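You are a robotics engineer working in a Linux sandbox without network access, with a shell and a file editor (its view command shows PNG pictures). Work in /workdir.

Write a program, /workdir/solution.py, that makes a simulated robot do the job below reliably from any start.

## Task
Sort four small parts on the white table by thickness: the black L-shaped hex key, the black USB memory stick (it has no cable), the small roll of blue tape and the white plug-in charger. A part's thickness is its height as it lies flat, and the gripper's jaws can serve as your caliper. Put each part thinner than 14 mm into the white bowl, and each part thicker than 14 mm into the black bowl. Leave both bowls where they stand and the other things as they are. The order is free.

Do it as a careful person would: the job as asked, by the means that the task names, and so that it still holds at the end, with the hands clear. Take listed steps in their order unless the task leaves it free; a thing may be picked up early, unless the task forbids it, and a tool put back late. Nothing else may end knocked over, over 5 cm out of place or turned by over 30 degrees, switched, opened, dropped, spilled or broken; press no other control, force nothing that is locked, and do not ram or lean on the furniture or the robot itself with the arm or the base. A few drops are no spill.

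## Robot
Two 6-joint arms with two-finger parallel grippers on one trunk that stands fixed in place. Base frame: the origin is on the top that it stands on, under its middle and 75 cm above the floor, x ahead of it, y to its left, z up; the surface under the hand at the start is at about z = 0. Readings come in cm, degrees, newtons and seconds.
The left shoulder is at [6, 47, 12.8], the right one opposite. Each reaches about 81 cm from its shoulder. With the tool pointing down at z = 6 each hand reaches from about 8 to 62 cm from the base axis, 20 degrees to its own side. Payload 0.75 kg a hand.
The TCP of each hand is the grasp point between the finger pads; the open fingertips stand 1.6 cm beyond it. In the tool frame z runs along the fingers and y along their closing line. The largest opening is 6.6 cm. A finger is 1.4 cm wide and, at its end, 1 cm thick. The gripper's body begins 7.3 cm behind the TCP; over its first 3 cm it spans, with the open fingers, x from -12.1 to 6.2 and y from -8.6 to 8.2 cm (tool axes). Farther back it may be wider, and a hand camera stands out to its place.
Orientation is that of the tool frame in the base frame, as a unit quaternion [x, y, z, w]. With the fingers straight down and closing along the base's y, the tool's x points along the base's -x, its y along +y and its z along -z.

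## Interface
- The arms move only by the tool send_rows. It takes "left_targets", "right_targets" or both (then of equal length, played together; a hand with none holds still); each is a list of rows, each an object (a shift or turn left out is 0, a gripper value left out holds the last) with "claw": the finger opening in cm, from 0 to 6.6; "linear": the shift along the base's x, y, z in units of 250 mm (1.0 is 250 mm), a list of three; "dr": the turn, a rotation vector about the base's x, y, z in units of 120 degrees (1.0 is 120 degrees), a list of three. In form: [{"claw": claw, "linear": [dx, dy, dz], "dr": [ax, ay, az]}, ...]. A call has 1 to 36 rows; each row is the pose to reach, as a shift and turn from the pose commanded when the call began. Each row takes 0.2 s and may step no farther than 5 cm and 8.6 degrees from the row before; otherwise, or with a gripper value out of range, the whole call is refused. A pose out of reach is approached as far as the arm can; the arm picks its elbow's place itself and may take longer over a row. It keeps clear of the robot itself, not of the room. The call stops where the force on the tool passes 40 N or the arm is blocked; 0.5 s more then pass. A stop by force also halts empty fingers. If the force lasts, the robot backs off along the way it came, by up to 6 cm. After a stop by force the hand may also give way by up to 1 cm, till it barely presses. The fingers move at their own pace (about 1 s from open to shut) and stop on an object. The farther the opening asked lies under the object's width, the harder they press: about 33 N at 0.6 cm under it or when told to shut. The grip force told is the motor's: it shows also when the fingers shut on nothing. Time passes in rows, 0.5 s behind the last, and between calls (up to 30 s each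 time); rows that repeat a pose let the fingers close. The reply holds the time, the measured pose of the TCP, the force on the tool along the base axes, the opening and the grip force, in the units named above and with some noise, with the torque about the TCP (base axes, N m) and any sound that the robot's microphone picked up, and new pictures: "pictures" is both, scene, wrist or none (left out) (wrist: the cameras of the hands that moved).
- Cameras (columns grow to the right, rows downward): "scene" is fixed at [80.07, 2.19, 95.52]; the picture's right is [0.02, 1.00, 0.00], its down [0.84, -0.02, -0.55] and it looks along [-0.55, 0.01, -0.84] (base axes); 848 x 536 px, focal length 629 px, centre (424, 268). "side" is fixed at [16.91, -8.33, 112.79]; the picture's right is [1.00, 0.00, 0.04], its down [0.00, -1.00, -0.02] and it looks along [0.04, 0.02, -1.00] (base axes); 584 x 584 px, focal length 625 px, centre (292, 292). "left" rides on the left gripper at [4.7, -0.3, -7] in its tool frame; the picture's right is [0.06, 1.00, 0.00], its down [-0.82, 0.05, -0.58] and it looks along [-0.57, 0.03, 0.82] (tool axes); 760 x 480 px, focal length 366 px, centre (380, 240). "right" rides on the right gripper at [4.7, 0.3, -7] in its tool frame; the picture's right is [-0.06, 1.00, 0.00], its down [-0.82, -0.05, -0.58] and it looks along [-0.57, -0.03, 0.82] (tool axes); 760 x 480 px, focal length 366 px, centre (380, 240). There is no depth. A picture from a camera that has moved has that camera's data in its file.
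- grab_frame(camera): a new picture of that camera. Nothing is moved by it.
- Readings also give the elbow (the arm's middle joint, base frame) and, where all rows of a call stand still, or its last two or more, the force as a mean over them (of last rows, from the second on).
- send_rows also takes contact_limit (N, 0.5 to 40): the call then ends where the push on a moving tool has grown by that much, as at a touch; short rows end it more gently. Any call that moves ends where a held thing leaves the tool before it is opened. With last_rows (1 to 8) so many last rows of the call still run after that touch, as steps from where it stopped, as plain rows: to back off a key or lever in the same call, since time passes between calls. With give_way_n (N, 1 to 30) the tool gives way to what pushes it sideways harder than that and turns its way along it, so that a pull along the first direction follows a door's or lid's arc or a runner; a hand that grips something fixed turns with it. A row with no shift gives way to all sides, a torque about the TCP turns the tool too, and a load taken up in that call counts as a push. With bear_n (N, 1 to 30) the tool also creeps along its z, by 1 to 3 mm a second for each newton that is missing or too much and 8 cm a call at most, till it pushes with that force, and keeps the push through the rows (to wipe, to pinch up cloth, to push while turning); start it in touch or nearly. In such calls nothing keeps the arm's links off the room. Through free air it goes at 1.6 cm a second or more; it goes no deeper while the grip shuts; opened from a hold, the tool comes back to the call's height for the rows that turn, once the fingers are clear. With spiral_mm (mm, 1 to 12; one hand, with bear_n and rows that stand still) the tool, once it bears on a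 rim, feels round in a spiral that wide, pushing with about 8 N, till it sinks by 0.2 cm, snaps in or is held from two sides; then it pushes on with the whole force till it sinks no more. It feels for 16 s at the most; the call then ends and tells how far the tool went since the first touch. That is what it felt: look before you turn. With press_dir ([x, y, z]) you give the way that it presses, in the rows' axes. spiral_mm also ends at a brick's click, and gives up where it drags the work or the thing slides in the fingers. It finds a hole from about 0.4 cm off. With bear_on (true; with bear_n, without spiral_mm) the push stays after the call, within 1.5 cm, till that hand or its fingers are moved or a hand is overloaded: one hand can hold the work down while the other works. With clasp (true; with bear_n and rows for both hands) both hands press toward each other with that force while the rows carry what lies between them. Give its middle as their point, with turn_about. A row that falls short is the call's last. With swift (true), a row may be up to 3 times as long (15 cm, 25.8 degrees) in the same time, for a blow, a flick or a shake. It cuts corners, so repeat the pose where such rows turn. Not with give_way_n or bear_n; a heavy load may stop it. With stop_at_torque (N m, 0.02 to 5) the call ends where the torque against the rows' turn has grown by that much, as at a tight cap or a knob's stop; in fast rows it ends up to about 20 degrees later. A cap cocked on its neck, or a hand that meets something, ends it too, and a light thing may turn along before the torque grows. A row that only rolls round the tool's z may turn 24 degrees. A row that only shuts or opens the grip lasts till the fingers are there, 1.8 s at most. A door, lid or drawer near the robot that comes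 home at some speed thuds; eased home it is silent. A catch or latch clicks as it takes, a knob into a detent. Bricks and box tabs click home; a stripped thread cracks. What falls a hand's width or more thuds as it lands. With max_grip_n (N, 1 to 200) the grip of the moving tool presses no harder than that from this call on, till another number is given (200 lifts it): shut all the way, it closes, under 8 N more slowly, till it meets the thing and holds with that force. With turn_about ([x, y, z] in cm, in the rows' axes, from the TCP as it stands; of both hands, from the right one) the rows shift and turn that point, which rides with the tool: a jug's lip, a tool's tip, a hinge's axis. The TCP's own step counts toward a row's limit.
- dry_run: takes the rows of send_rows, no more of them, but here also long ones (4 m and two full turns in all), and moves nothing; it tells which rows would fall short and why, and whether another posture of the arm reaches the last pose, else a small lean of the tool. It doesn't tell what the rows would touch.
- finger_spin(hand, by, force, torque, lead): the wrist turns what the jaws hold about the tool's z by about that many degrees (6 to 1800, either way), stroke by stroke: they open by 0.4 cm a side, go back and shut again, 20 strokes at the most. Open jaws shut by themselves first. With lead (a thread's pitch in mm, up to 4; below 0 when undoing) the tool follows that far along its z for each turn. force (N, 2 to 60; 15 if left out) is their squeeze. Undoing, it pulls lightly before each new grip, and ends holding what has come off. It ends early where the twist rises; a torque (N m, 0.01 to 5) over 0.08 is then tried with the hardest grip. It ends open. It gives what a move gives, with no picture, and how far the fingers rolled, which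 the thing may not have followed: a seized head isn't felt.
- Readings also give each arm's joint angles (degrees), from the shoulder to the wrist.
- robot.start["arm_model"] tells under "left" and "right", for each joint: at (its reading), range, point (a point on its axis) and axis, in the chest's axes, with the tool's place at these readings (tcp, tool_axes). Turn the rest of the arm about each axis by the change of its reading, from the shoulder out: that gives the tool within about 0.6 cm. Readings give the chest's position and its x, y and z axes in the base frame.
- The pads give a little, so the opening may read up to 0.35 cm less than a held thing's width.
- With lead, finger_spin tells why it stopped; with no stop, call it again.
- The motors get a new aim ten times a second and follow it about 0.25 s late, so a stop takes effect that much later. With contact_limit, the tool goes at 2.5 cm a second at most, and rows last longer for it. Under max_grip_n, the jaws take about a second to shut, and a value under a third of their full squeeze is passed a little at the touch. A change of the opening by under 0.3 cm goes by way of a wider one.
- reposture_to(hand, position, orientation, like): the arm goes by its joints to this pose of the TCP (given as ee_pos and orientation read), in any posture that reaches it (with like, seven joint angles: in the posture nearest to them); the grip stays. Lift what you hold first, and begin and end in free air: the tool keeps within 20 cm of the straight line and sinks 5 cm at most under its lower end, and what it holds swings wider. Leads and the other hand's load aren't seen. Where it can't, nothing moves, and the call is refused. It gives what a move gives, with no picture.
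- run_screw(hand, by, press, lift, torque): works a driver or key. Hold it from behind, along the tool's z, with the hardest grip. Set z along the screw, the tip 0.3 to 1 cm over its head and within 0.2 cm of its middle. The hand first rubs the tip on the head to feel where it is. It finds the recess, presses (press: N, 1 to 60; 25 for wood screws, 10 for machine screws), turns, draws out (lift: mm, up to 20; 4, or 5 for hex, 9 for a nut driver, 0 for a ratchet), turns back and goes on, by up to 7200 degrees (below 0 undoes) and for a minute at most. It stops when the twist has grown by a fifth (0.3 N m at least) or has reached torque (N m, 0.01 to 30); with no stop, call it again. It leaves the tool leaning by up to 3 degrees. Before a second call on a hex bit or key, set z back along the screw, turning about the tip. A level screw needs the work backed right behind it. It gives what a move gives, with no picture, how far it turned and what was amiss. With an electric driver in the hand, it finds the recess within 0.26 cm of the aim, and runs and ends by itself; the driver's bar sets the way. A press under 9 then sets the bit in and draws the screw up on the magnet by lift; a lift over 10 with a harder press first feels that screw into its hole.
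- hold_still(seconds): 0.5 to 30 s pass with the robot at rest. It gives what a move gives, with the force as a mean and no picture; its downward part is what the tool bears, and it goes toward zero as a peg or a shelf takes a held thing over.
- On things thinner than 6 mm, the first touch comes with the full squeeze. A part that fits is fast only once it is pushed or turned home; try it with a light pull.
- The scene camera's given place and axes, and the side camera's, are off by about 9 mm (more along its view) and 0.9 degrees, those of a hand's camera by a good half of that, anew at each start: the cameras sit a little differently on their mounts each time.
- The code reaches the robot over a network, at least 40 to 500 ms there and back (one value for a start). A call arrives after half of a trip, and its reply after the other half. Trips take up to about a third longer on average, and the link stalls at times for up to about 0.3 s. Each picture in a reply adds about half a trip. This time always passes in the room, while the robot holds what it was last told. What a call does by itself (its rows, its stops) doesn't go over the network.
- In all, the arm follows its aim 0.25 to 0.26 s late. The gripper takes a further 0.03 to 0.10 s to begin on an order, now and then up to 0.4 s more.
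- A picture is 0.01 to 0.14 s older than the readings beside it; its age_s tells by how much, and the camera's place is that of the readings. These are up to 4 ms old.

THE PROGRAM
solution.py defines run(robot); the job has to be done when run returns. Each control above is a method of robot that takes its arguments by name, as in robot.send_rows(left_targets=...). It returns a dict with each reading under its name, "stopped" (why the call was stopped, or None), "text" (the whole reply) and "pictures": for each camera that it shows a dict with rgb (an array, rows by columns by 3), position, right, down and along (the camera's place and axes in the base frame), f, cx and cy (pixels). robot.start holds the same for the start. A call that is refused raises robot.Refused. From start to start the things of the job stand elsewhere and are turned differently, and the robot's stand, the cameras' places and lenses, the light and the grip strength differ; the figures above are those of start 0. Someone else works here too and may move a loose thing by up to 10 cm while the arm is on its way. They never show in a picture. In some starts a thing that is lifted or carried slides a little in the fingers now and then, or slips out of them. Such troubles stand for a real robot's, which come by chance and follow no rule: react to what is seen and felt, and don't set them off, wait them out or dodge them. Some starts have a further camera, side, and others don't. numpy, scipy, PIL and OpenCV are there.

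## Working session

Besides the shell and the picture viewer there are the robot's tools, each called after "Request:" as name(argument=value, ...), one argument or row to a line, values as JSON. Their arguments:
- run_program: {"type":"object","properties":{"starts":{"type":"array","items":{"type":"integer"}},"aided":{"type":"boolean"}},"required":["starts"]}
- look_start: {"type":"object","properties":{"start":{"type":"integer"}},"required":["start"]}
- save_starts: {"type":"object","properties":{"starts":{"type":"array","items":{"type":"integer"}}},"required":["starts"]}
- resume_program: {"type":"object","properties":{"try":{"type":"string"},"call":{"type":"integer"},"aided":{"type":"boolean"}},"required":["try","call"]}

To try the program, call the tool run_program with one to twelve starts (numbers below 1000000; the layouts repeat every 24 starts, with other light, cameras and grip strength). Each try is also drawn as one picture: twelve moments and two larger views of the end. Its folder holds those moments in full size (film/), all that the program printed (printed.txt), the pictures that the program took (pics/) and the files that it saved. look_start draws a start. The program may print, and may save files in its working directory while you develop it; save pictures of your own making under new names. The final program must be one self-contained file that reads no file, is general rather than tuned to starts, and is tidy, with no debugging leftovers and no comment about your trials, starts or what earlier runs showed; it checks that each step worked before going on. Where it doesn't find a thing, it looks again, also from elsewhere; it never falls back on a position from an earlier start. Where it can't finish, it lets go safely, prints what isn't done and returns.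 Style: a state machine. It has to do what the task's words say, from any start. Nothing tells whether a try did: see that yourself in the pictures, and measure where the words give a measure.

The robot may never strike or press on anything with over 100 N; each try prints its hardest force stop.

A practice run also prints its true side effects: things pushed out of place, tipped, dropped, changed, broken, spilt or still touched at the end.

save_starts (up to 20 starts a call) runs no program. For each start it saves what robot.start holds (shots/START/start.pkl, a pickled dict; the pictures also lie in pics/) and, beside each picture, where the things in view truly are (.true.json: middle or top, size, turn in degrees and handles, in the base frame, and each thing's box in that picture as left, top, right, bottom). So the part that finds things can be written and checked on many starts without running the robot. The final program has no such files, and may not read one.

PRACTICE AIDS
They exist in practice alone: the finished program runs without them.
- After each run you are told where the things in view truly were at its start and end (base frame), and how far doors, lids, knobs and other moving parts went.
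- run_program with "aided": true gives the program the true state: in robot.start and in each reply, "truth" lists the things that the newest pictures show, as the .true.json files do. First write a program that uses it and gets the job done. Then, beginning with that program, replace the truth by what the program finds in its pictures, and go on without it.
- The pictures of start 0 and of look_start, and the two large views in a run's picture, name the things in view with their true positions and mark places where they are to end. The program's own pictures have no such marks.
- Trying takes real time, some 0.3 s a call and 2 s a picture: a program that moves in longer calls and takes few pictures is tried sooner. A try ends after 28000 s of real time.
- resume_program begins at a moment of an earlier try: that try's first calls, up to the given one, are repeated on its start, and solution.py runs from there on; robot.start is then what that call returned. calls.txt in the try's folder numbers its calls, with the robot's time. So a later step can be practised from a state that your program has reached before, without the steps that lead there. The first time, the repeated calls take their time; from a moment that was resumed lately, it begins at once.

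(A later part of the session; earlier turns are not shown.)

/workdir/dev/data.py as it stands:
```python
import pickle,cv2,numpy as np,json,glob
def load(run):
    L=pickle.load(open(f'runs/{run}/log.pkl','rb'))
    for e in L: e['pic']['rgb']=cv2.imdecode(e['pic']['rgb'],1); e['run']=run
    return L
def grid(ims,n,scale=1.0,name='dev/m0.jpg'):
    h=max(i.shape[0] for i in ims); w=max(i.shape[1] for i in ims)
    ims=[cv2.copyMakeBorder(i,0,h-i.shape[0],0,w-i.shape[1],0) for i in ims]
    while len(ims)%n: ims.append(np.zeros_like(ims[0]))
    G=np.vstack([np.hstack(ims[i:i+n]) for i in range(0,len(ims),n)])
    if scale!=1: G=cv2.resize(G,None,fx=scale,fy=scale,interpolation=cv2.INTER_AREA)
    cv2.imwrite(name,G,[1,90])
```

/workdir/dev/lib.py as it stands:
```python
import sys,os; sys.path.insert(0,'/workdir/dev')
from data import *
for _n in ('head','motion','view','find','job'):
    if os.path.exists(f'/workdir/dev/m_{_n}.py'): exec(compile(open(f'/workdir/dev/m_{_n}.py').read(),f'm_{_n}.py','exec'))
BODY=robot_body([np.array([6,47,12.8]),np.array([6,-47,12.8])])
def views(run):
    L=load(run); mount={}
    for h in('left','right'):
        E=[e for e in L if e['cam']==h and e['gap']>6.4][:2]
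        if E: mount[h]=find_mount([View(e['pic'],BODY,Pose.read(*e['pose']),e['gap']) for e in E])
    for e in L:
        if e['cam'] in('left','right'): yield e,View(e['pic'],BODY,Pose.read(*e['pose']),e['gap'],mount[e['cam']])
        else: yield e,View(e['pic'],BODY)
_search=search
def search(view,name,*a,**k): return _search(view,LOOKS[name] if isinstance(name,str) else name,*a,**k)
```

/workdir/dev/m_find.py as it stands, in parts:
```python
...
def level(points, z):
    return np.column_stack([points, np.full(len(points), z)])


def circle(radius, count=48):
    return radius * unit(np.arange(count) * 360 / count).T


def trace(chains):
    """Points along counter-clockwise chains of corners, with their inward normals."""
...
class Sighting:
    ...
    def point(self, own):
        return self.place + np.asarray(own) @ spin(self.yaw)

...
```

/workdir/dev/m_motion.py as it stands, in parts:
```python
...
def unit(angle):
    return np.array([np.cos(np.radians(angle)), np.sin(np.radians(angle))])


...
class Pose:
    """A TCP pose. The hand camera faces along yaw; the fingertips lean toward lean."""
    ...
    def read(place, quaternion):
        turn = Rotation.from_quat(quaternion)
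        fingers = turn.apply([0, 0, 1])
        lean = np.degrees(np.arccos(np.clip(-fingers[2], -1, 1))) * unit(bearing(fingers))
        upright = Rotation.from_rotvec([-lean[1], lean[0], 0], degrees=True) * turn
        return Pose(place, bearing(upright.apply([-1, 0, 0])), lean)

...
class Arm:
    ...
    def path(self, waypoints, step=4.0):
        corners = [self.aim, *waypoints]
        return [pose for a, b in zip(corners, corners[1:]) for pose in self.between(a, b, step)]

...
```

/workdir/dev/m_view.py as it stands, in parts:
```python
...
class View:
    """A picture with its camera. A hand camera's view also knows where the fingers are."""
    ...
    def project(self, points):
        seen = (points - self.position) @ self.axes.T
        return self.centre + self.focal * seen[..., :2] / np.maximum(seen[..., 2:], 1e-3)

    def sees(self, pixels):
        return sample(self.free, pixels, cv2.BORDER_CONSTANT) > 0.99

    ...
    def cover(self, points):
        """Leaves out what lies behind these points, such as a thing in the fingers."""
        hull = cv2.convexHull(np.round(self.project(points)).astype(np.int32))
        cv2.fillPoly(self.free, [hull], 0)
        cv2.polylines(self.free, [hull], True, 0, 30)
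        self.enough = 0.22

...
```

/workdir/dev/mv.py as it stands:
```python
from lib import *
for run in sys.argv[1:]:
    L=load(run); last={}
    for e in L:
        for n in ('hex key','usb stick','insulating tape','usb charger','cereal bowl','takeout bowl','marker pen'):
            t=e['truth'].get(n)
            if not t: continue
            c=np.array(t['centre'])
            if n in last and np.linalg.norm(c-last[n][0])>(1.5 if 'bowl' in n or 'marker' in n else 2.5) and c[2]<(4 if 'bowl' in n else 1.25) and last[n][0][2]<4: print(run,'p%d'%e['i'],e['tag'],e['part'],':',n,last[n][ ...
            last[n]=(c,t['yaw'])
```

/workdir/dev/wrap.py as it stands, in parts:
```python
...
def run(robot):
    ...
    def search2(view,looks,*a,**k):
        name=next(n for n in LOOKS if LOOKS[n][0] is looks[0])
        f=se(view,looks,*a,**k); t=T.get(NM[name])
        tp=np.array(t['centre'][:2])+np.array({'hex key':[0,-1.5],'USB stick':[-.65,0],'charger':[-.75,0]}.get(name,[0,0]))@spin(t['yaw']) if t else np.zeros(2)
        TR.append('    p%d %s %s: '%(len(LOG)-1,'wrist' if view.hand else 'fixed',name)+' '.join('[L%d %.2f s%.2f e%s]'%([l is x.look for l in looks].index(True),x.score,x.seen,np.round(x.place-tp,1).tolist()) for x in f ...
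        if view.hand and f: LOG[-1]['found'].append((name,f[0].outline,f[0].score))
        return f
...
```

Request:
run_program(
  starts=[120,122,123,127,128,129],
  aided=true,
)

```text
start 120: the program ran to its end; ended at 522 s after 436 calls; force stops 0; side effects: none; picture: runs/030_start120/film.png
truly, at the start (base frame, cm): usb stick middle [12.7, -24.9, 0.5], turned -52.0 degrees; cereal bowl middle [32.3, -24.8, 3.4], turned -9.0 degrees; usb charger middle [22.4, -5.9, 1.2], turned -150.0 degrees; takeout bowl middle [46.2, -4.1, 3.5], turned 100.0 degrees; insulating tape middle [5.9, -12.7, 1.0], turned -40.0 degrees; hex key middle [17.6, -36.8, 0.3], turned -45.0 degrees; potato middle [29.9, 45.9, 2.6], turned 70.0 degrees; raisin bagel middle [41.0, 34.3, 1.9]; marker pen middle [25.7, -48.0, 0.9], turned 0.0 degrees; onion middle [46.7, -30.0, 3.9], turned 10.0 degrees; wide usb plug middle [24.6, 58.8, 0.3], turned -140.0 degrees; dinner plate middle [53.7, -50.0, 1.3], turned 0.0 degrees; chilli middle [40.9, 22.8, 0.9], turned 0.0 degrees; long usb cable middle [53.8, 67.0, 0.2]; paper cup middle [60.7, -28.0, 5.6], turned 0.0 degrees; cross screwdriver middle [31.0, 76.0, 1.5], turned 8.0 degrees
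truly, at the end (base frame, cm): usb stick middle [32.2, -22.7, 1.3], turned -134.0 degrees; cereal bowl middle [32.3, -22.6, 3.4], turned -8.0 degrees; usb charger middle [45.5, -4.6, 1.6], turned -133.0 degrees; takeout bowl middle [46.2, -3.9, 3.5], turned 100.0 degrees; insulating tape middle [45.8, -3.4, 3.8], turned -62.0 degrees; hex key middle [32.5, -22.3, 3.2], turned -134.0 degrees; potato middle [29.9, 45.9, 2.6], turned 70.0 degrees; marker pen middle [25.7, -48.0, 0.9], turned 0.0 degrees; wide usb plug middle [24.6, 58.8, 0.3], turned -140.0 degrees; raisin bagel middle [41.0, 34.3, 1.9]; onion middle [46.7, -30.0, 3.9], turned 10.0 degrees; dinner plate middle [53.7, -50.0, 1.3], turned 0.0 degrees; chilli middle [40.9, 22.8, 0.9], turned 0.0 degrees; cross screwdriver middle [31.0, 76.0, 1.5], turned 8.0 degrees; long usb cable middle [53.8, 67.0, 0.2]; paper cup middle [60.7, -28.0, 5.6], turned 0.0 degrees
charger: 24 mm thick, for the black bowl
harness put charger at [ 44.3 -13.1] r 9.9
seize: dropped by the harness
the charger does not show in the black bowl
tape: 19 mm thick, for the black bowl
USB stick: 9 mm thick, for the white bowl
harness put USB stick at [ 19.2 -23.1] r 8.5
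seize: dropped by the harness
the USB stick does not show in the white bowl
seize: the jaws stopped at 0 mm on the hex key
hex key: 4 mm thick, for the white bowl
harness put hex key at [ 28.  -14.9] r 8.1
seize: dropped by the harness
the hex key does not show in the white bowl
all four parts are sorted
cpu 63 pics 64

start 122: the program ran to its end; ended at 543 s after 412 calls; force stops 0; side effects: none; picture: runs/030_start122/film.png
truly, at the start (base frame, cm): usb stick middle [11.8, -1.9, 0.5], turned 73.0 degrees; cereal bowl middle [24.9, -14.2, 3.4], turned 73.0 degrees; usb charger middle [13.5, 18.6, 1.2], turned -159.0 degrees; takeout bowl middle [40.2, 8.3, 3.5], turned -3.0 degrees; insulating tape middle [10.5, 7.3, 1.0], turned -120.0 degrees; hex key middle [10.5, -19.4, 0.3], turned -91.0 degrees; onion middle [49.2, -20.0, 3.9], turned 10.0 degrees; banana middle [44.5, 24.2, 1.6]; chilli middle [40.9, 32.8, 0.9], turned 0.0 degrees; paper cup middle [63.2, -18.0, 5.6], turned 0.0 degrees; marker pen middle [28.2, -38.0, 0.9], turned 0.0 degrees; raisin bagel middle [41.0, 44.3, 1.9]; dinner plate middle [56.2, -40.0, 1.3], turned 0.0 degrees
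truly, at the end (base frame, cm): usb stick middle [24.9, -13.7, 1.3], turned 62.0 degrees; cereal bowl middle [24.9, -14.2, 3.4], turned 73.0 degrees; usb charger middle [42.1, 7.3, 1.6], turned -46.0 degrees; takeout bowl middle [41.8, 8.0, 3.5], turned -4.0 degrees; insulating tape middle [41.9, 8.1, 3.8], turned -79.0 degrees; hex key middle [24.0, -13.6, 2.9], turned 70.0 degrees; potato middle [29.9, 55.9, 2.6], turned 70.0 degrees; raisin bagel middle [41.0, 44.3, 1.9]; marker pen middle [28.2, -38.0, 0.9], turned 0.0 degrees; chilli middle [40.9, 32.8, 0.9], turned 0.0 degrees; wide usb plug middle [24.6, 68.8, 0.3], turned -140.0 degrees; banana middle [44.5, 24.2, 1.6]; dinner plate middle [56.2, -40.0, 1.3], turned 0.0 degrees; onion middle [49.2, -20.0, 3.9], turned 10.0 degrees
charger: 24 mm thick, for the black bowl
harness put charger at [30.7  9.4] r 9.8
seize: dropped by the harness
the charger does not show in the black bowl
tape: 19 mm thick, for the black bowl
USB stick: 9 mm thick, for the white bowl
harness put USB stick at [18.5 -9.8] r 8.0
seize: dropped by the harness
the USB stick does not show in the white bowl
hex key: 5 mm thick, for the white bowl
harness put hex key at [ 17.8 -10. ] r 8.3
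seize: dropped by the harness
the hex key does not show in the white bowl
seize: the jaws stopped at 0 mm on the hex key
all four parts are sorted
cpu 54 pics 59

start 123: the program ran to its end; ended at 516 s after 389 calls; force stops 0; side effects: marker was pushed out of place; picture: runs/030_start123/film.png
truly, at the start (base frame, cm): usb stick middle [12.4, -19.0, 0.5], turned 71.0 degrees; cereal bowl middle [34.2, -29.0, 3.4], turned 59.0 degrees; usb charger middle [13.3, 5.2, 1.2], turned 19.0 degrees; takeout bowl middle [43.0, 7.8, 3.5], turned 14.0 degrees; insulating tape middle [24.2, 0.1, 1.0], turned -118.0 degrees; hex key middle [13.6, -27.7, 0.3], turned -150.0 degrees; potato middle [29.9, 55.9, 2.6], turned 70.0 degrees; raisin bagel middle [41.0, 44.3, 1.9]; marker pen middle [32.0, -41.6, 0.9], turned 0.0 degrees; chilli middle [40.9, 32.8, 0.9], turned 0.0 degrees; wide usb plug middle [24.6, 68.8, 0.3], turned -140.0 degrees; onion middle [53.0, -23.6, 3.9], turned 10.0 degrees; banana middle [44.5, 24.2, 1.6]
truly, at the end (base frame, cm): usb stick middle [35.6, -29.9, 1.3], turned -125.0 degrees; cereal bowl middle [35.9, -29.5, 3.4], turned 58.0 degrees; usb charger middle [44.6, 7.9, 1.6], turned -44.0 degrees; takeout bowl middle [43.9, 7.6, 3.5], turned 12.0 degrees; insulating tape middle [43.8, 8.0, 3.8], turned -91.0 degrees; hex key middle [35.0, -30.6, 2.8], turned 130.0 degrees; marker pen middle [32.0, -42.8, 0.8], turned 4.0 degrees; potato middle [29.9, 55.9, 2.6], turned 70.0 degrees; raisin bagel middle [41.0, 44.3, 1.9]; chilli middle [40.9, 32.8, 0.9], turned 0.0 degrees; wide usb plug middle [24.6, 68.8, 0.3], turned -140.0 degrees; banana middle [44.5, 24.2, 1.6]; dinner plate middle [60.0, -43.6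, 1.3], turned 0.0 degrees; onion middle [53.0, -23.6, 3.9], turned 10.0 degrees
charger: 24 mm thick, for the black bowl
harness put charger at [33.4  9.1] r 10.0
seize: dropped by the harness
the charger does not show in the black bowl
carry: a move ended early: stopped in row 5 (left hand): the held thing left the tool; the commanded pose is now the measured one
the charger does not show in the black bowl
tape: 18 mm thick, for the black bowl
USB stick: 9 mm thick, for the white bowl
harness put USB stick at [ 31.4 -20.9] r 8.4
seize: dropped by the harness
the USB stick does not show in the white bowl
hex key: 5 mm thick, for the white bowl
harness put hex key at [ 32.2 -38.6] r 8.5
seize: dropped by the harness
the hex key does not show in the white bowl
all four parts are sorted
cpu 43 pics 53

start 127: the program ran to its end; ended at 504 s after 386 calls; force stops 0; side effects: white bowl was pushed out of place; picture: runs/030_start127/film.png
truly, at the start (base frame, cm): usb stick middle [9.9, -2.5, 0.5], turned 90.0 degrees; cereal bowl middle [28.3, -15.4, 3.4], turned 96.0 degrees; usb charger middle [22.6, 16.3, 1.2], turned -11.0 degrees; takeout bowl middle [39.1, 7.4, 3.5], turned -81.0 degrees; insulating tape middle [16.9, 3.9, 1.0], turned -75.0 degrees; hex key middle [15.5, -21.3, 0.3], turned 72.0 degrees; onion middle [49.3, -20.0, 3.9], turned 10.0 degrees; marker pen middle [28.3, -38.0, 0.9], turned 0.0 degrees; banana middle [44.5, 24.2, 1.6]; chilli middle [40.9, 32.8, 0.9], turned 0.0 degrees; paper cup middle [63.3, -18.0, 5.6], turned 0.0 degrees; dinner plate middle [56.3, -40.0, 1.3], turned 0.0 degrees
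truly, at the end (base frame, cm): usb stick middle [31.1, -20.1, 1.3], turned -135.0 degrees; cereal bowl middle [31.3, -19.7, 3.4], turned 95.0 degrees; usb charger middle [40.2, 6.6, 3.5], turned -56.0 degrees; takeout bowl middle [39.7, 6.9, 3.5], turned -81.0 degrees; insulating tape middle [40.0, 8.2, 1.4], turned -54.0 degrees; hex key middle [30.8, -18.5, 2.8], turned 35.0 degrees; potato middle [29.9, 55.9, 2.6], turned 70.0 degrees; raisin bagel middle [41.0, 44.3, 1.9]; marker pen middle [28.3, -38.0, 0.9], turned 0.0 degrees; chilli middle [40.9, 32.8, 0.9], turned 0.0 degrees; wide usb plug middle [24.6, 68.8, 0.3], turned -140.0 degrees; banana middle [44.5, 24.2, 1.6]; dinner plate middle [56.3, -40.0, 1.3], turned 0.0 degrees; onion middle [49.3, -20.0, 3.9], turned 10.0 degrees
charger: 23 mm thick, for the black bowl
harness put charger at [32.  14.8] r 9.7
seize: dropped by the harness
tape: 19 mm thick, for the black bowl
USB stick: 8 mm thick, for the white bowl
harness put USB stick at [24.3 -8.9] r 8.1
seize: dropped by the harness
the USB stick does not show in the white bowl
hex key: 5 mm thick, for the white bowl
harness put hex key at [ 29.  -28.2] r 8.4
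seize: dropped by the harness
the hex key does not show in the white bowl
all four parts are sorted
cpu 49 pics 55

start 128: the program ran to its end; ended at 611 s after 488 calls; force stops 1, the hardest at 40 N; side effects: none; picture: runs/030_start128/film.png
truly, at the start (base frame, cm): usb stick middle [12.3, -14.6, 0.5], turned -167.0 degrees; cereal bowl middle [37.8, -15.2, 3.4], turned -178.0 degrees; usb charger middle [21.2, 6.3, 1.2], turned -76.0 degrees; takeout bowl middle [38.8, 8.6, 3.5], turned 2.0 degrees; insulating tape middle [12.2, -6.3, 1.0], turned -10.0 degrees; hex key middle [25.8, -35.1, 0.3], turned 169.0 degrees; banana middle [44.5, 24.2, 1.6]; marker pen middle [32.0, -41.5, 0.9], turned 0.0 degrees; onion middle [53.0, -23.5, 3.9], turned 10.0 degrees; chilli middle [40.9, 32.8, 0.9], turned 0.0 degrees
truly, at the end (base frame, cm): usb stick middle [31.4, -10.5, 0.5], turned -18.0 degrees; cereal bowl middle [39.2, -16.1, 3.4], turned 175.0 degrees; usb charger middle [40.1, 8.7, 3.5], turned 131.0 degrees; takeout bowl middle [39.8, 8.1, 3.5], turned 3.0 degrees; insulating tape middle [40.3, 8.8, 1.4], turned -6.0 degrees; hex key middle [37.8, -16.6, 2.9], turned -40.0 degrees; marker pen middle [32.0, -41.5, 0.9], turned 0.0 degrees; raisin bagel middle [41.0, 44.3, 1.9]; chilli middle [40.9, 32.8, 0.9], turned 0.0 degrees; banana middle [44.5, 24.2, 1.6]; dinner plate middle [60.0, -43.5, 1.3], turned 0.0 degrees; onion middle [53.0, -23.5, 3.9], turned 10.0 degrees
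approach: the charger is no longer in sight
charger: 23 mm thick, for the black bowl
harness put charger at [29.6 11.8] r 9.7
seize: dropped by the harness
tape: 19 mm thick, for the black bowl
USB stick: 8 mm thick, for the white bowl
harness put USB stick at [ 29.6 -10.9] r 8.5
seize: dropped by the harness
the USB stick does not show in the white bowl
approach: the USB stick is no longer in sight
approach: the USB stick is no longer in sight
hex key: 5 mm thick, for the white bowl
harness put hex key at [ 28.1 -19.2] r 7.1
seize: dropped by the harness
the hex key does not show in the white bowl
approach: the USB stick is no longer in sight
drag: a move ended early: stopped in row 11 (right hand): the force on the tool passed its limit at 40 N (the readings are from after the stop); the commanded pose is now the measured one
not done: USB stick
cpu 81 pics 99

start 129: the program crashed; ended at 600 s after 406 calls; force stops 0; side effects: white bowl was pushed out of place; hex key is still touched; picture: runs/030_start129/film.png
truly, at the start (base frame, cm): usb stick middle [18.1, -25.0, 0.5], turned -77.0 degrees; cereal bowl middle [38.1, -17.1, 3.4], turned 85.0 degrees; usb charger middle [19.8, 4.8, 1.2], turned -162.0 degrees; takeout bowl middle [39.2, 8.4, 3.5], turned -72.0 degrees; insulating tape middle [17.0, -2.4, 1.0], turned 177.0 degrees; hex key middle [26.9, -33.9, 0.3], turned -153.0 degrees; marker pen middle [32.0, -42.5, 0.9], turned 0.0 degrees; onion middle [53.0, -24.5, 3.9], turned 10.0 degrees; dinner plate middle [60.0, -44.5, 1.3], turned 0.0 degrees; paper cup middle [67.0, -22.5, 5.6], turned 0.0 degrees; banana middle [44.5, 24.2, 1.6]; chilli middle [40.9, 32.8, 0.9], turned 0.0 degrees
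truly, at the end (base frame, cm): usb stick middle [37.9, -11.3, 1.3], turned 50.0 degrees; cereal bowl middle [37.8, -11.8, 3.4], turned 84.0 degrees; usb charger middle [42.5, 10.2, 1.6], turned -53.0 degrees; takeout bowl middle [41.6, 10.0, 3.5], turned -68.0 degrees; insulating tape middle [42.1, 11.2, 3.8], turned -160.0 degrees; hex key middle [35.2, -16.6, 13.7], turned -129.0 degrees; onion middle [53.0, -24.5, 3.9], turned 10.0 degrees; raisin bagel middle [41.0, 44.3, 1.9]; marker pen middle [32.0, -42.5, 0.9], turned 0.0 degrees; chilli middle [40.9, 32.8, 0.9], turned 0.0 degrees; paper cup middle [67.0, -22.5, 5.6], turned 0.0 degrees; banana middle [44.5, 24.2, 1.6]; dinner plate middle [60.0, -44.5, 1.3], turned 0.0 degrees
charger: 24 mm thick, for the black bowl
harness put charger at [31.4  3.6] r 9.9
seize: dropped by the harness
the charger does not show in the black bowl
tape: 18 mm thick, for the black bowl
USB stick: 8 mm thick, for the white bowl
harness put USB stick at [ 37.9 -24.5] r 8.4
seize: dropped by the harness
the USB stick does not show in the white bowl
hex key: 5 mm thick, for the white bowl
harness put hex key at [ 29.1 -11.4] r 9.0
seize: dropped by the harness
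the hex key does not show in the white bowl
carry: the white bowl was not found
cpu 46 pics 64
Traceback (most recent call last):
  File "solution.py", line 1487, in run
    try: S.run()
         ~~~~~^^
  File "solution.py", line 1180, in run
    state = getattr(self, state.name.lower())()
  File "solution.py", line 1481, in w
    try: r=f()
           ~^^
  File "solution.py", line 1328, in carry
    if apart(self.arm.shoulder, self.cell.known[self.bowl].place) > FARTHEST + 3:
                                ~~~~~~~~~~~~~~~^^^^^^^^^^^
KeyError: 'white bowl'
```

```bash
cd /workdir; sed -i "s/(1.5 if 'bowl' in n or 'marker' in n else 2.5)/(0.7 if 'bowl' in n or 'marker' in n else 2.5)/" dev/mv.py; python3 dev/mv.py 030_start{120,122,123,127,128,129} 029_start{120,122,123,124,125,126} | grep -E "bowl \[|marker"; awk '/dropped by/{f++} f>2' runs/030_start129/trace.txt | grep -v '^      #'| cut -c1-130 | head -48
```

```text
030_start120 p14 approach charger : cereal bowl [ 32.3 -24.8] -9 -> [ 27.  -22.5] -10
030_start120 p32 confirm USB stick : cereal bowl [ 27.  -22.5] -10 -> [ 32.3 -22.6] -8
030_start122 p11 confirm charger : takeout bowl [40.2  8.3] -3 -> [41.8  8. ] -4
030_start123 p11 confirm charger : takeout bowl [43.   7.8] 14 -> [43.9  7.6] 12
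030_start123 p33 confirm USB stick : cereal bowl [ 34.2 -29. ] 59 -> [ 34.9 -30.9] 59
030_start123 p44 confirm hex key : cereal bowl [ 34.9 -31. ] 60 -> [ 35.9 -29.5] 58
030_start123 p44 confirm hex key : marker pen [ 32.  -41.6] 0 -> [ 32.  -42.8] 4
030_start127 p11 confirm charger : takeout bowl [39.1  7.4] -81 -> [39.7  6.9] -81
030_start127 p23 confirm USB stick : cereal bowl [ 28.3 -15.4] 96 -> [ 31.3 -19.7] 95
030_start128 p14 confirm charger : takeout bowl [38.8  8.6] 2 -> [39.8  8.1] 3
030_start128 p89 inspect USB stick : cereal bowl [ 38.3 -15.5] 178 -> [ 39.2 -16.1] 175
030_start129 p11 confirm charger : takeout bowl [39.2  8.4] -72 -> [41.6 10. ] -68
030_start129 p29 confirm USB stick : cereal bowl [ 38.1 -17.1] 85 -> [ 37.8 -11.8] 84
029_start120 p32 confirm USB stick : cereal bowl [ 32.3 -24.8] -9 -> [ 33.8 -22.8] -14
029_start122 p11 confirm charger : takeout bowl [40.2  8.3] -3 -> [40.7  6.5] -2
029_start123 p11 confirm charger : takeout bowl [43.   7.8] 14 -> [44.2  8.2] 15
029_start123 p33 confirm USB stick : cereal bowl [ 34.2 -29. ] 59 -> [ 36. -30.] 60
029_start124 p29 confirm USB stick : cereal bowl [ 31.2 -25.8] 87 -> [ 33.1 -27.1] 90
029_start125 p11 confirm charger : takeout bowl [39.   8.7] -151 -> [40.   7.8] -153
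029_start125 p29 confirm USB stick : cereal bowl [ 30.8 -14. ] 0 -> [ 31.6 -13.8] -2
029_start125 p45 carry hex key : cereal bowl [ 31.6 -13.8] -2 -> [ 32.1 -13.3] 6
029_start126 p11 confirm charger : takeout bowl [52.   8.6] -20 -> [52.7  8.9] -20
029_start126 p17 confirm charger : takeout bowl [52.7  8.9] -20 -> [52.5  9.8] -25
029_start126 p29 confirm USB stick : cereal bowl [ 40.8 -18.5] 0 -> [ 40.4 -16.1] 3
  SETBACK dropped by the harness
RECOVER hex key #304 t448
CONFIRM hex key #307 t452
    p40 wrist white bowl: [L1 0.97 s0.83 e[0.0, 1.1]] [L0 0.90 s0.81 e[0.2, 1.1]]
    p40 inbowl dark 7.5
CHOOSE hex key #310 t457
FIND hex key #310 t457
    p41 wrist hex key: [L1 0.75 s0.57 e[4.4, 2.6]] [L0 0.67 s0.64 e[4.5, 5.0]]
    p42 wrist hex key: [L1 0.92 s0.67 e[-0.0, 1.9]] [L0 0.89 s0.94 e[0.0, 1.5]]
    p44 fixed hex key: [L0 0.86 s1.00 e[-17.9, 50.3]] [L1 0.57 s1.00 e[-18.3, 49.8]]
    p44 fixed hex key: [L0 0.59 s1.00 e[-15.9, -27.7]] [L0 0.49 s1.00 e[-12.9, -34.9]]
    p45 wrist hex key: 
    p46 wrist hex key: [L1 0.54 s1.00 e[-17.0, -26.4]] [L0 0.45 s1.00 e[-17.3, -26.1]]
    p47 wrist hex key: [L1 0.22 s1.00 e[-18.8, -30.9]] [L1 0.19 s1.00 e[-16.1, -27.3]]
    p48 wrist hex key: 
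    p49 wrist hex key: [L0 0.78 s0.51 e[-0.1, 3.2]] [L0 0.59 s0.60 e[-0.1, 4.6]]
    p50 wrist hex key: [L0 0.93 s1.00 e[-0.2, 1.3]] [L1 0.78 s0.72 e[4.4, -3.1]]
    p50 wrist white bowl: [L0 0.92 s0.74 e[0.2, 0.9]] [L1 0.89 s0.75 e[-0.5, 0.6]]
    p50 wrist black bowl: [L0 0.78 s0.90 e[2.1, 3.3]] [L0 0.74 s1.00 e[2.0, 2.5]]
APPROACH hex key #339 t504
    p51 track dark: [0.97 s1.00 d[-0.9, 0.2]]
    p52 track dark: [0.91 s0.94 d[-0.3, -0.5]]
    p52 wrist hex key: [L0 0.91 s0.94 e[-1.3, 0.9]] [L1 0.83 s0.67 e[2.9, -3.8]]
    grasp right pt[2.5, 0.0] roll-28 tilt(35, 0) gap2.3 cost0.2
DRAG hex key #344 t515
CHOOSE hex key #360 t542
FIND hex key #360 t542
    p53 wrist hex key: [L0 1.00 s1.00 e[-0.3, 1.5]] [L1 0.55 s1.00 e[4.0, -3.1]]
    p53 wrist white bowl: [L1 0.84 s0.31 e[-0.4, 0.2]] [L0 0.80 s0.28 e[0.5, 0.5]]
APPROACH hex key #363 t545
    p54 track dark: [1.00 s1.00 d[-0.2, -0.3]]
    p55 track dark: [1.00 s1.00 d[-0.1, -0.3]]
    grasp right pt[1, 0] roll27 tilt(0, 0) gap2.8 cost0.2
STRADDLE hex key #368 t552
SEIZE hex key #381 t569
CARRY hex key #383 t573
    p56 wrist white bowl: [L1 0.63 s0.27 e[-2.1, -0.5]] [L0 0.40 s0.32 e[10.1, -7.1]]
    p57 wrist white bowl: [L1 0.66 s0.23 e[1.4, 15.7]]
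    p59 fixed white bowl: [L1 0.95 s1.00 e[-0.5, -1.5]] [L0 0.91 s1.00 e[-0.3, -1.5]]
    p59 fixed white bowl: [L0 0.55 s1.00 e[-1.9, -1.0]] [L0 0.48 s1.00 e[2.5, -0.4]]
    p60 wrist white bowl: 
    p61 wrist white bowl: [L1 0.76 s0.17 e[38.0, -27.2]] [L0 0.52 s0.39 e[23.8, -27.4]]
    p62 wrist white bowl: [L0 0.61 s0.58 e[41.6, -30.9]] [L0 0.56 s0.72 e[41.1, -17.4]]
    p63 wrist white bowl: [L0 0.39 s0.27 e[9.9, -6.9]]
  SETBACK the white bowl was not found
RECOVER hex key #404 t597
CARRY hex key #406 t600
```

```bash
cd /workdir; cat > /tmp/t6.py <<'EOF'
import sys; sys.path.insert(0,'dev')
from lib import *
L=load(sys.argv[1]); ims=[]
for i in map(int,sys.argv[2].split(',')):
    e=L[i]; P=Pose.read(*e['pose']); v=View(e['pic'],BODY,P,e['gap'],e['mount'])
    if e['load'] is not None: v.cover(P.point(e['load']))
    im=e['pic']['rgb'][...,::-1].copy(); im[v.free==0]=im[v.free==0]//2+np.uint8([0,0,90])
    for n,o,sc in e['found']:
        for q in v.project(o): cv2.circle(im,tuple(np.round(np.clip(q,-99,999)).astype(int).tolist()),2,(0,0,255),-1)
    cv2.putText(im,'%d %s %s '%(i,e['tag'],e['part'])+' '.join('%.2f'%f[2] for f in e['found']),(5,22),0,.8,(0,200,0),2); ims.append(im)
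grid(ims,min(3,len(ims)),.6)
EOF
OMP_NUM_THREADS=1 python3 /tmp/t6.py 030_start129 56,57,60; grep -h -A1 "^CARRY" runs/02[345]*/trace.txt runs/030*/trace.txt > /dev/null; python3 - <<'EOF'
import glob,re
from collections import defaultdict
D=defaultdict(list)
for f in glob.glob('/workdir/runs/02[3-9]*/trace.txt')+glob.glob('/workdir/runs/030*/trace.txt'):
    part=None
    for l in open(f):
        if l[0]!=' ': part=l.split('#')[0][6:].strip() if l.startswith('CARRY') else None; first=True
        elif part and 'wrist' in l and first:
            m=re.search(r'\[L\d ([\d.]+) s([\d.]+)',l); D[part].append((float(m.group(1)),float(m.group(2))) if m else (0,0)); first=False
import numpy as np
for k,v in D.items(): v=np.array(v); print(k,len(v),'score',np.sort(v[:,0])[:8],'seen',np.sort(v[:,1])[:8],np.median(v[:,1]))
EOF
```

```text
charger 51 score [0.73 0.92 0.96 0.98 0.99 0.99 0.99 1.  ] seen [0.25 0.25 0.25 0.25 0.29 0.29 0.31 0.33] 0.42
tape 52 score [0.   0.   0.   0.   0.   0.95 0.95 0.98] seen [0.   0.   0.   0.   0.   0.21 0.23 0.23] 0.31
USB stick 48 score [0.83 0.85 0.87 0.88 0.89 0.9  0.9  0.9 ] seen [0.38 0.44 0.48 0.48 0.5  0.5  0.5  0.5 ] 0.58
hex key 45 score [0.   0.63 0.85 0.89 0.91 0.92 0.92 0.93] seen [0.   0.22 0.23 0.23 0.27 0.27 0.27 0.29] 0.4
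```

View /workdir/dev/m0.jpg

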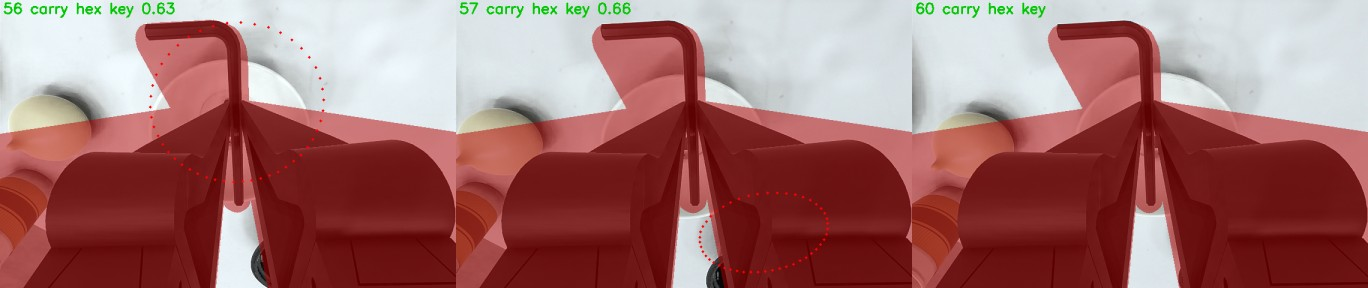

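```bash
cd /workdir; cat > /tmp/t7.py <<'EOF'
import sys; sys.path.insert(0,'dev')
from lib import *
from collections import defaultdict
D=defaultdict(list)
for r in sorted(glob.glob('runs/02[34]*'))[::2]:
    for e in load(r[5:]):
        if e['tag']=='carry' and e['load'] is not None and e['cam'] in('left','right'):
            P=Pose.read(*e['pose'])
            if np.linalg.norm(P.lean)>4 or P.place[2]>18: continue
            v=View(e['pic'],BODY,P,e['gap'],e['mount']); v.cover(P.point(e['load']))
            R=8.5 if e['part'] in('tape','charger') else 7.45
            def seen(b,l,up):
                c=P.place[:2]+b*unit(P.yaw)+l*unit(P.yaw+90)
                return (v.sees(v.project(level(c+circle(R+.35),6.8-up)))&v.sees(v.project(level(c+circle(R-.35),6.8-up)))).mean()
            D[e['part']].append([[seen(b,0,up) for b in range(-4,9)] for up in(0,4,8,13)])
for k,v in D.items(): print(k,len(v)); print(np.mean(v,0).round(2))
print(list(range(-4,9)))
EOF
OMP_NUM_THREADS=1 python3 /tmp/t7.py; grep -h -A8 "^CARRY tape" runs/02[3-9]*/trace.txt | grep -v "#[0-9]* t[0-9]* [lr]" | grep -B1 -A3 "bowl: $" | head -30
```

```text
charger 7
[[0.26 0.26 0.26 0.26 0.26 0.26 0.27 0.29 0.33 0.45 0.5  0.46 0.35]
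 [0.28 0.29 0.3  0.3  0.31 0.31 0.32 0.33 0.36 0.41 0.42 0.37 0.24]
 [0.27 0.28 0.29 0.31 0.33 0.34 0.36 0.38 0.41 0.45 0.48 0.43 0.34]
 [0.28 0.29 0.29 0.31 0.31 0.33 0.36 0.37 0.39 0.46 0.5  0.47 0.39]]
tape 9
[[0.19 0.18 0.19 0.19 0.19 0.2  0.21 0.24 0.28 0.33 0.32 0.27 0.24]
 [0.23 0.22 0.21 0.21 0.21 0.21 0.22 0.23 0.25 0.31 0.33 0.28 0.25]
 [0.26 0.26 0.26 0.25 0.25 0.25 0.25 0.26 0.28 0.33 0.34 0.3  0.26]
 [0.28 0.27 0.29 0.28 0.29 0.29 0.3  0.31 0.33 0.37 0.38 0.36 0.32]]
USB stick 12
[[0.35 0.33 0.33 0.33 0.33 0.34 0.37 0.46 0.56 0.54 0.48 0.35 0.27]
 [0.37 0.4  0.4  0.4  0.4  0.4  0.42 0.47 0.53 0.5  0.47 0.45 0.36]
 [0.37 0.39 0.41 0.45 0.47 0.47 0.48 0.53 0.6  0.57 0.53 0.48 0.41]
 [0.38 0.39 0.4  0.43 0.46 0.5  0.54 0.6  0.67 0.66 0.62 0.58 0.52]]
hex key 11
[[0.28 0.28 0.28 0.28 0.29 0.3  0.33 0.37 0.39 0.34 0.28 0.22 0.17]
 [0.33 0.33 0.33 0.34 0.33 0.34 0.37 0.4  0.42 0.38 0.32 0.27 0.22]
 [0.32 0.34 0.37 0.38 0.38 0.38 0.4  0.42 0.45 0.41 0.36 0.32 0.27]
 [0.32 0.34 0.37 0.39 0.41 0.43 0.43 0.46 0.48 0.45 0.41 0.36 0.3 ]]
[-4, -3, -2, -1, 0, 1, 2, 3, 4, 5, 6, 7, 8]
CARRY tape #112 t126
    p16 wrist black bowl: 
    p17 wrist black bowl: [L0 1.00 s0.23 e[0.1, 1.3]]
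    p18 wrist black bowl: 
    p20 fixed black bowl: [L0 0.82 s1.00 e[-2.3, 0.0]] [L0 0.81 s1.00 e[-2.5, 0.0]]
--
CARRY tape #132 t154
--
CARRY tape #110 t119
    p16 wrist black bowl: 
    p17 wrist black bowl: [L0 1.00 s0.23 e[0.0, 1.1]]
    p18 wrist black bowl: [L0 0.76 s0.17 e[0.6, 0.2]]
RELEASE tape #120 t129
--
CARRY tape #154 t180
    p21 wrist black bowl: 
    p23 fixed black bowl: [L0 0.84 s1.00 e[-2.4, 0.0]] [L0 0.73 s1.00 e[-0.4, 0.5]]
    p23 fixed black bowl: [L0 0.76 s1.00 e[-0.5, -0.9]] [L0 0.63 s1.00 e[-41.3, -40.4]]
    p24 wrist black bowl: [L0 1.00 s0.33 e[0.1, 0.7]]
--
CARRY tape #157 t184
    p22 wrist black bowl: 
    p24 fixed black bowl: [L0 0.84 s1.00 e[-2.3, 0.0]] [L0 0.82 s1.00 e[-2.5, 0.0]]
    p24 fixed black bowl: [L0 0.75 s1.00 e[-0.5, -0.8]] [L0 0.62 s1.00 e[-2.5, -1.7]]
    p25 wrist black bowl: [L0 1.00 s0.33 e[-0.4, 0.7]]
```

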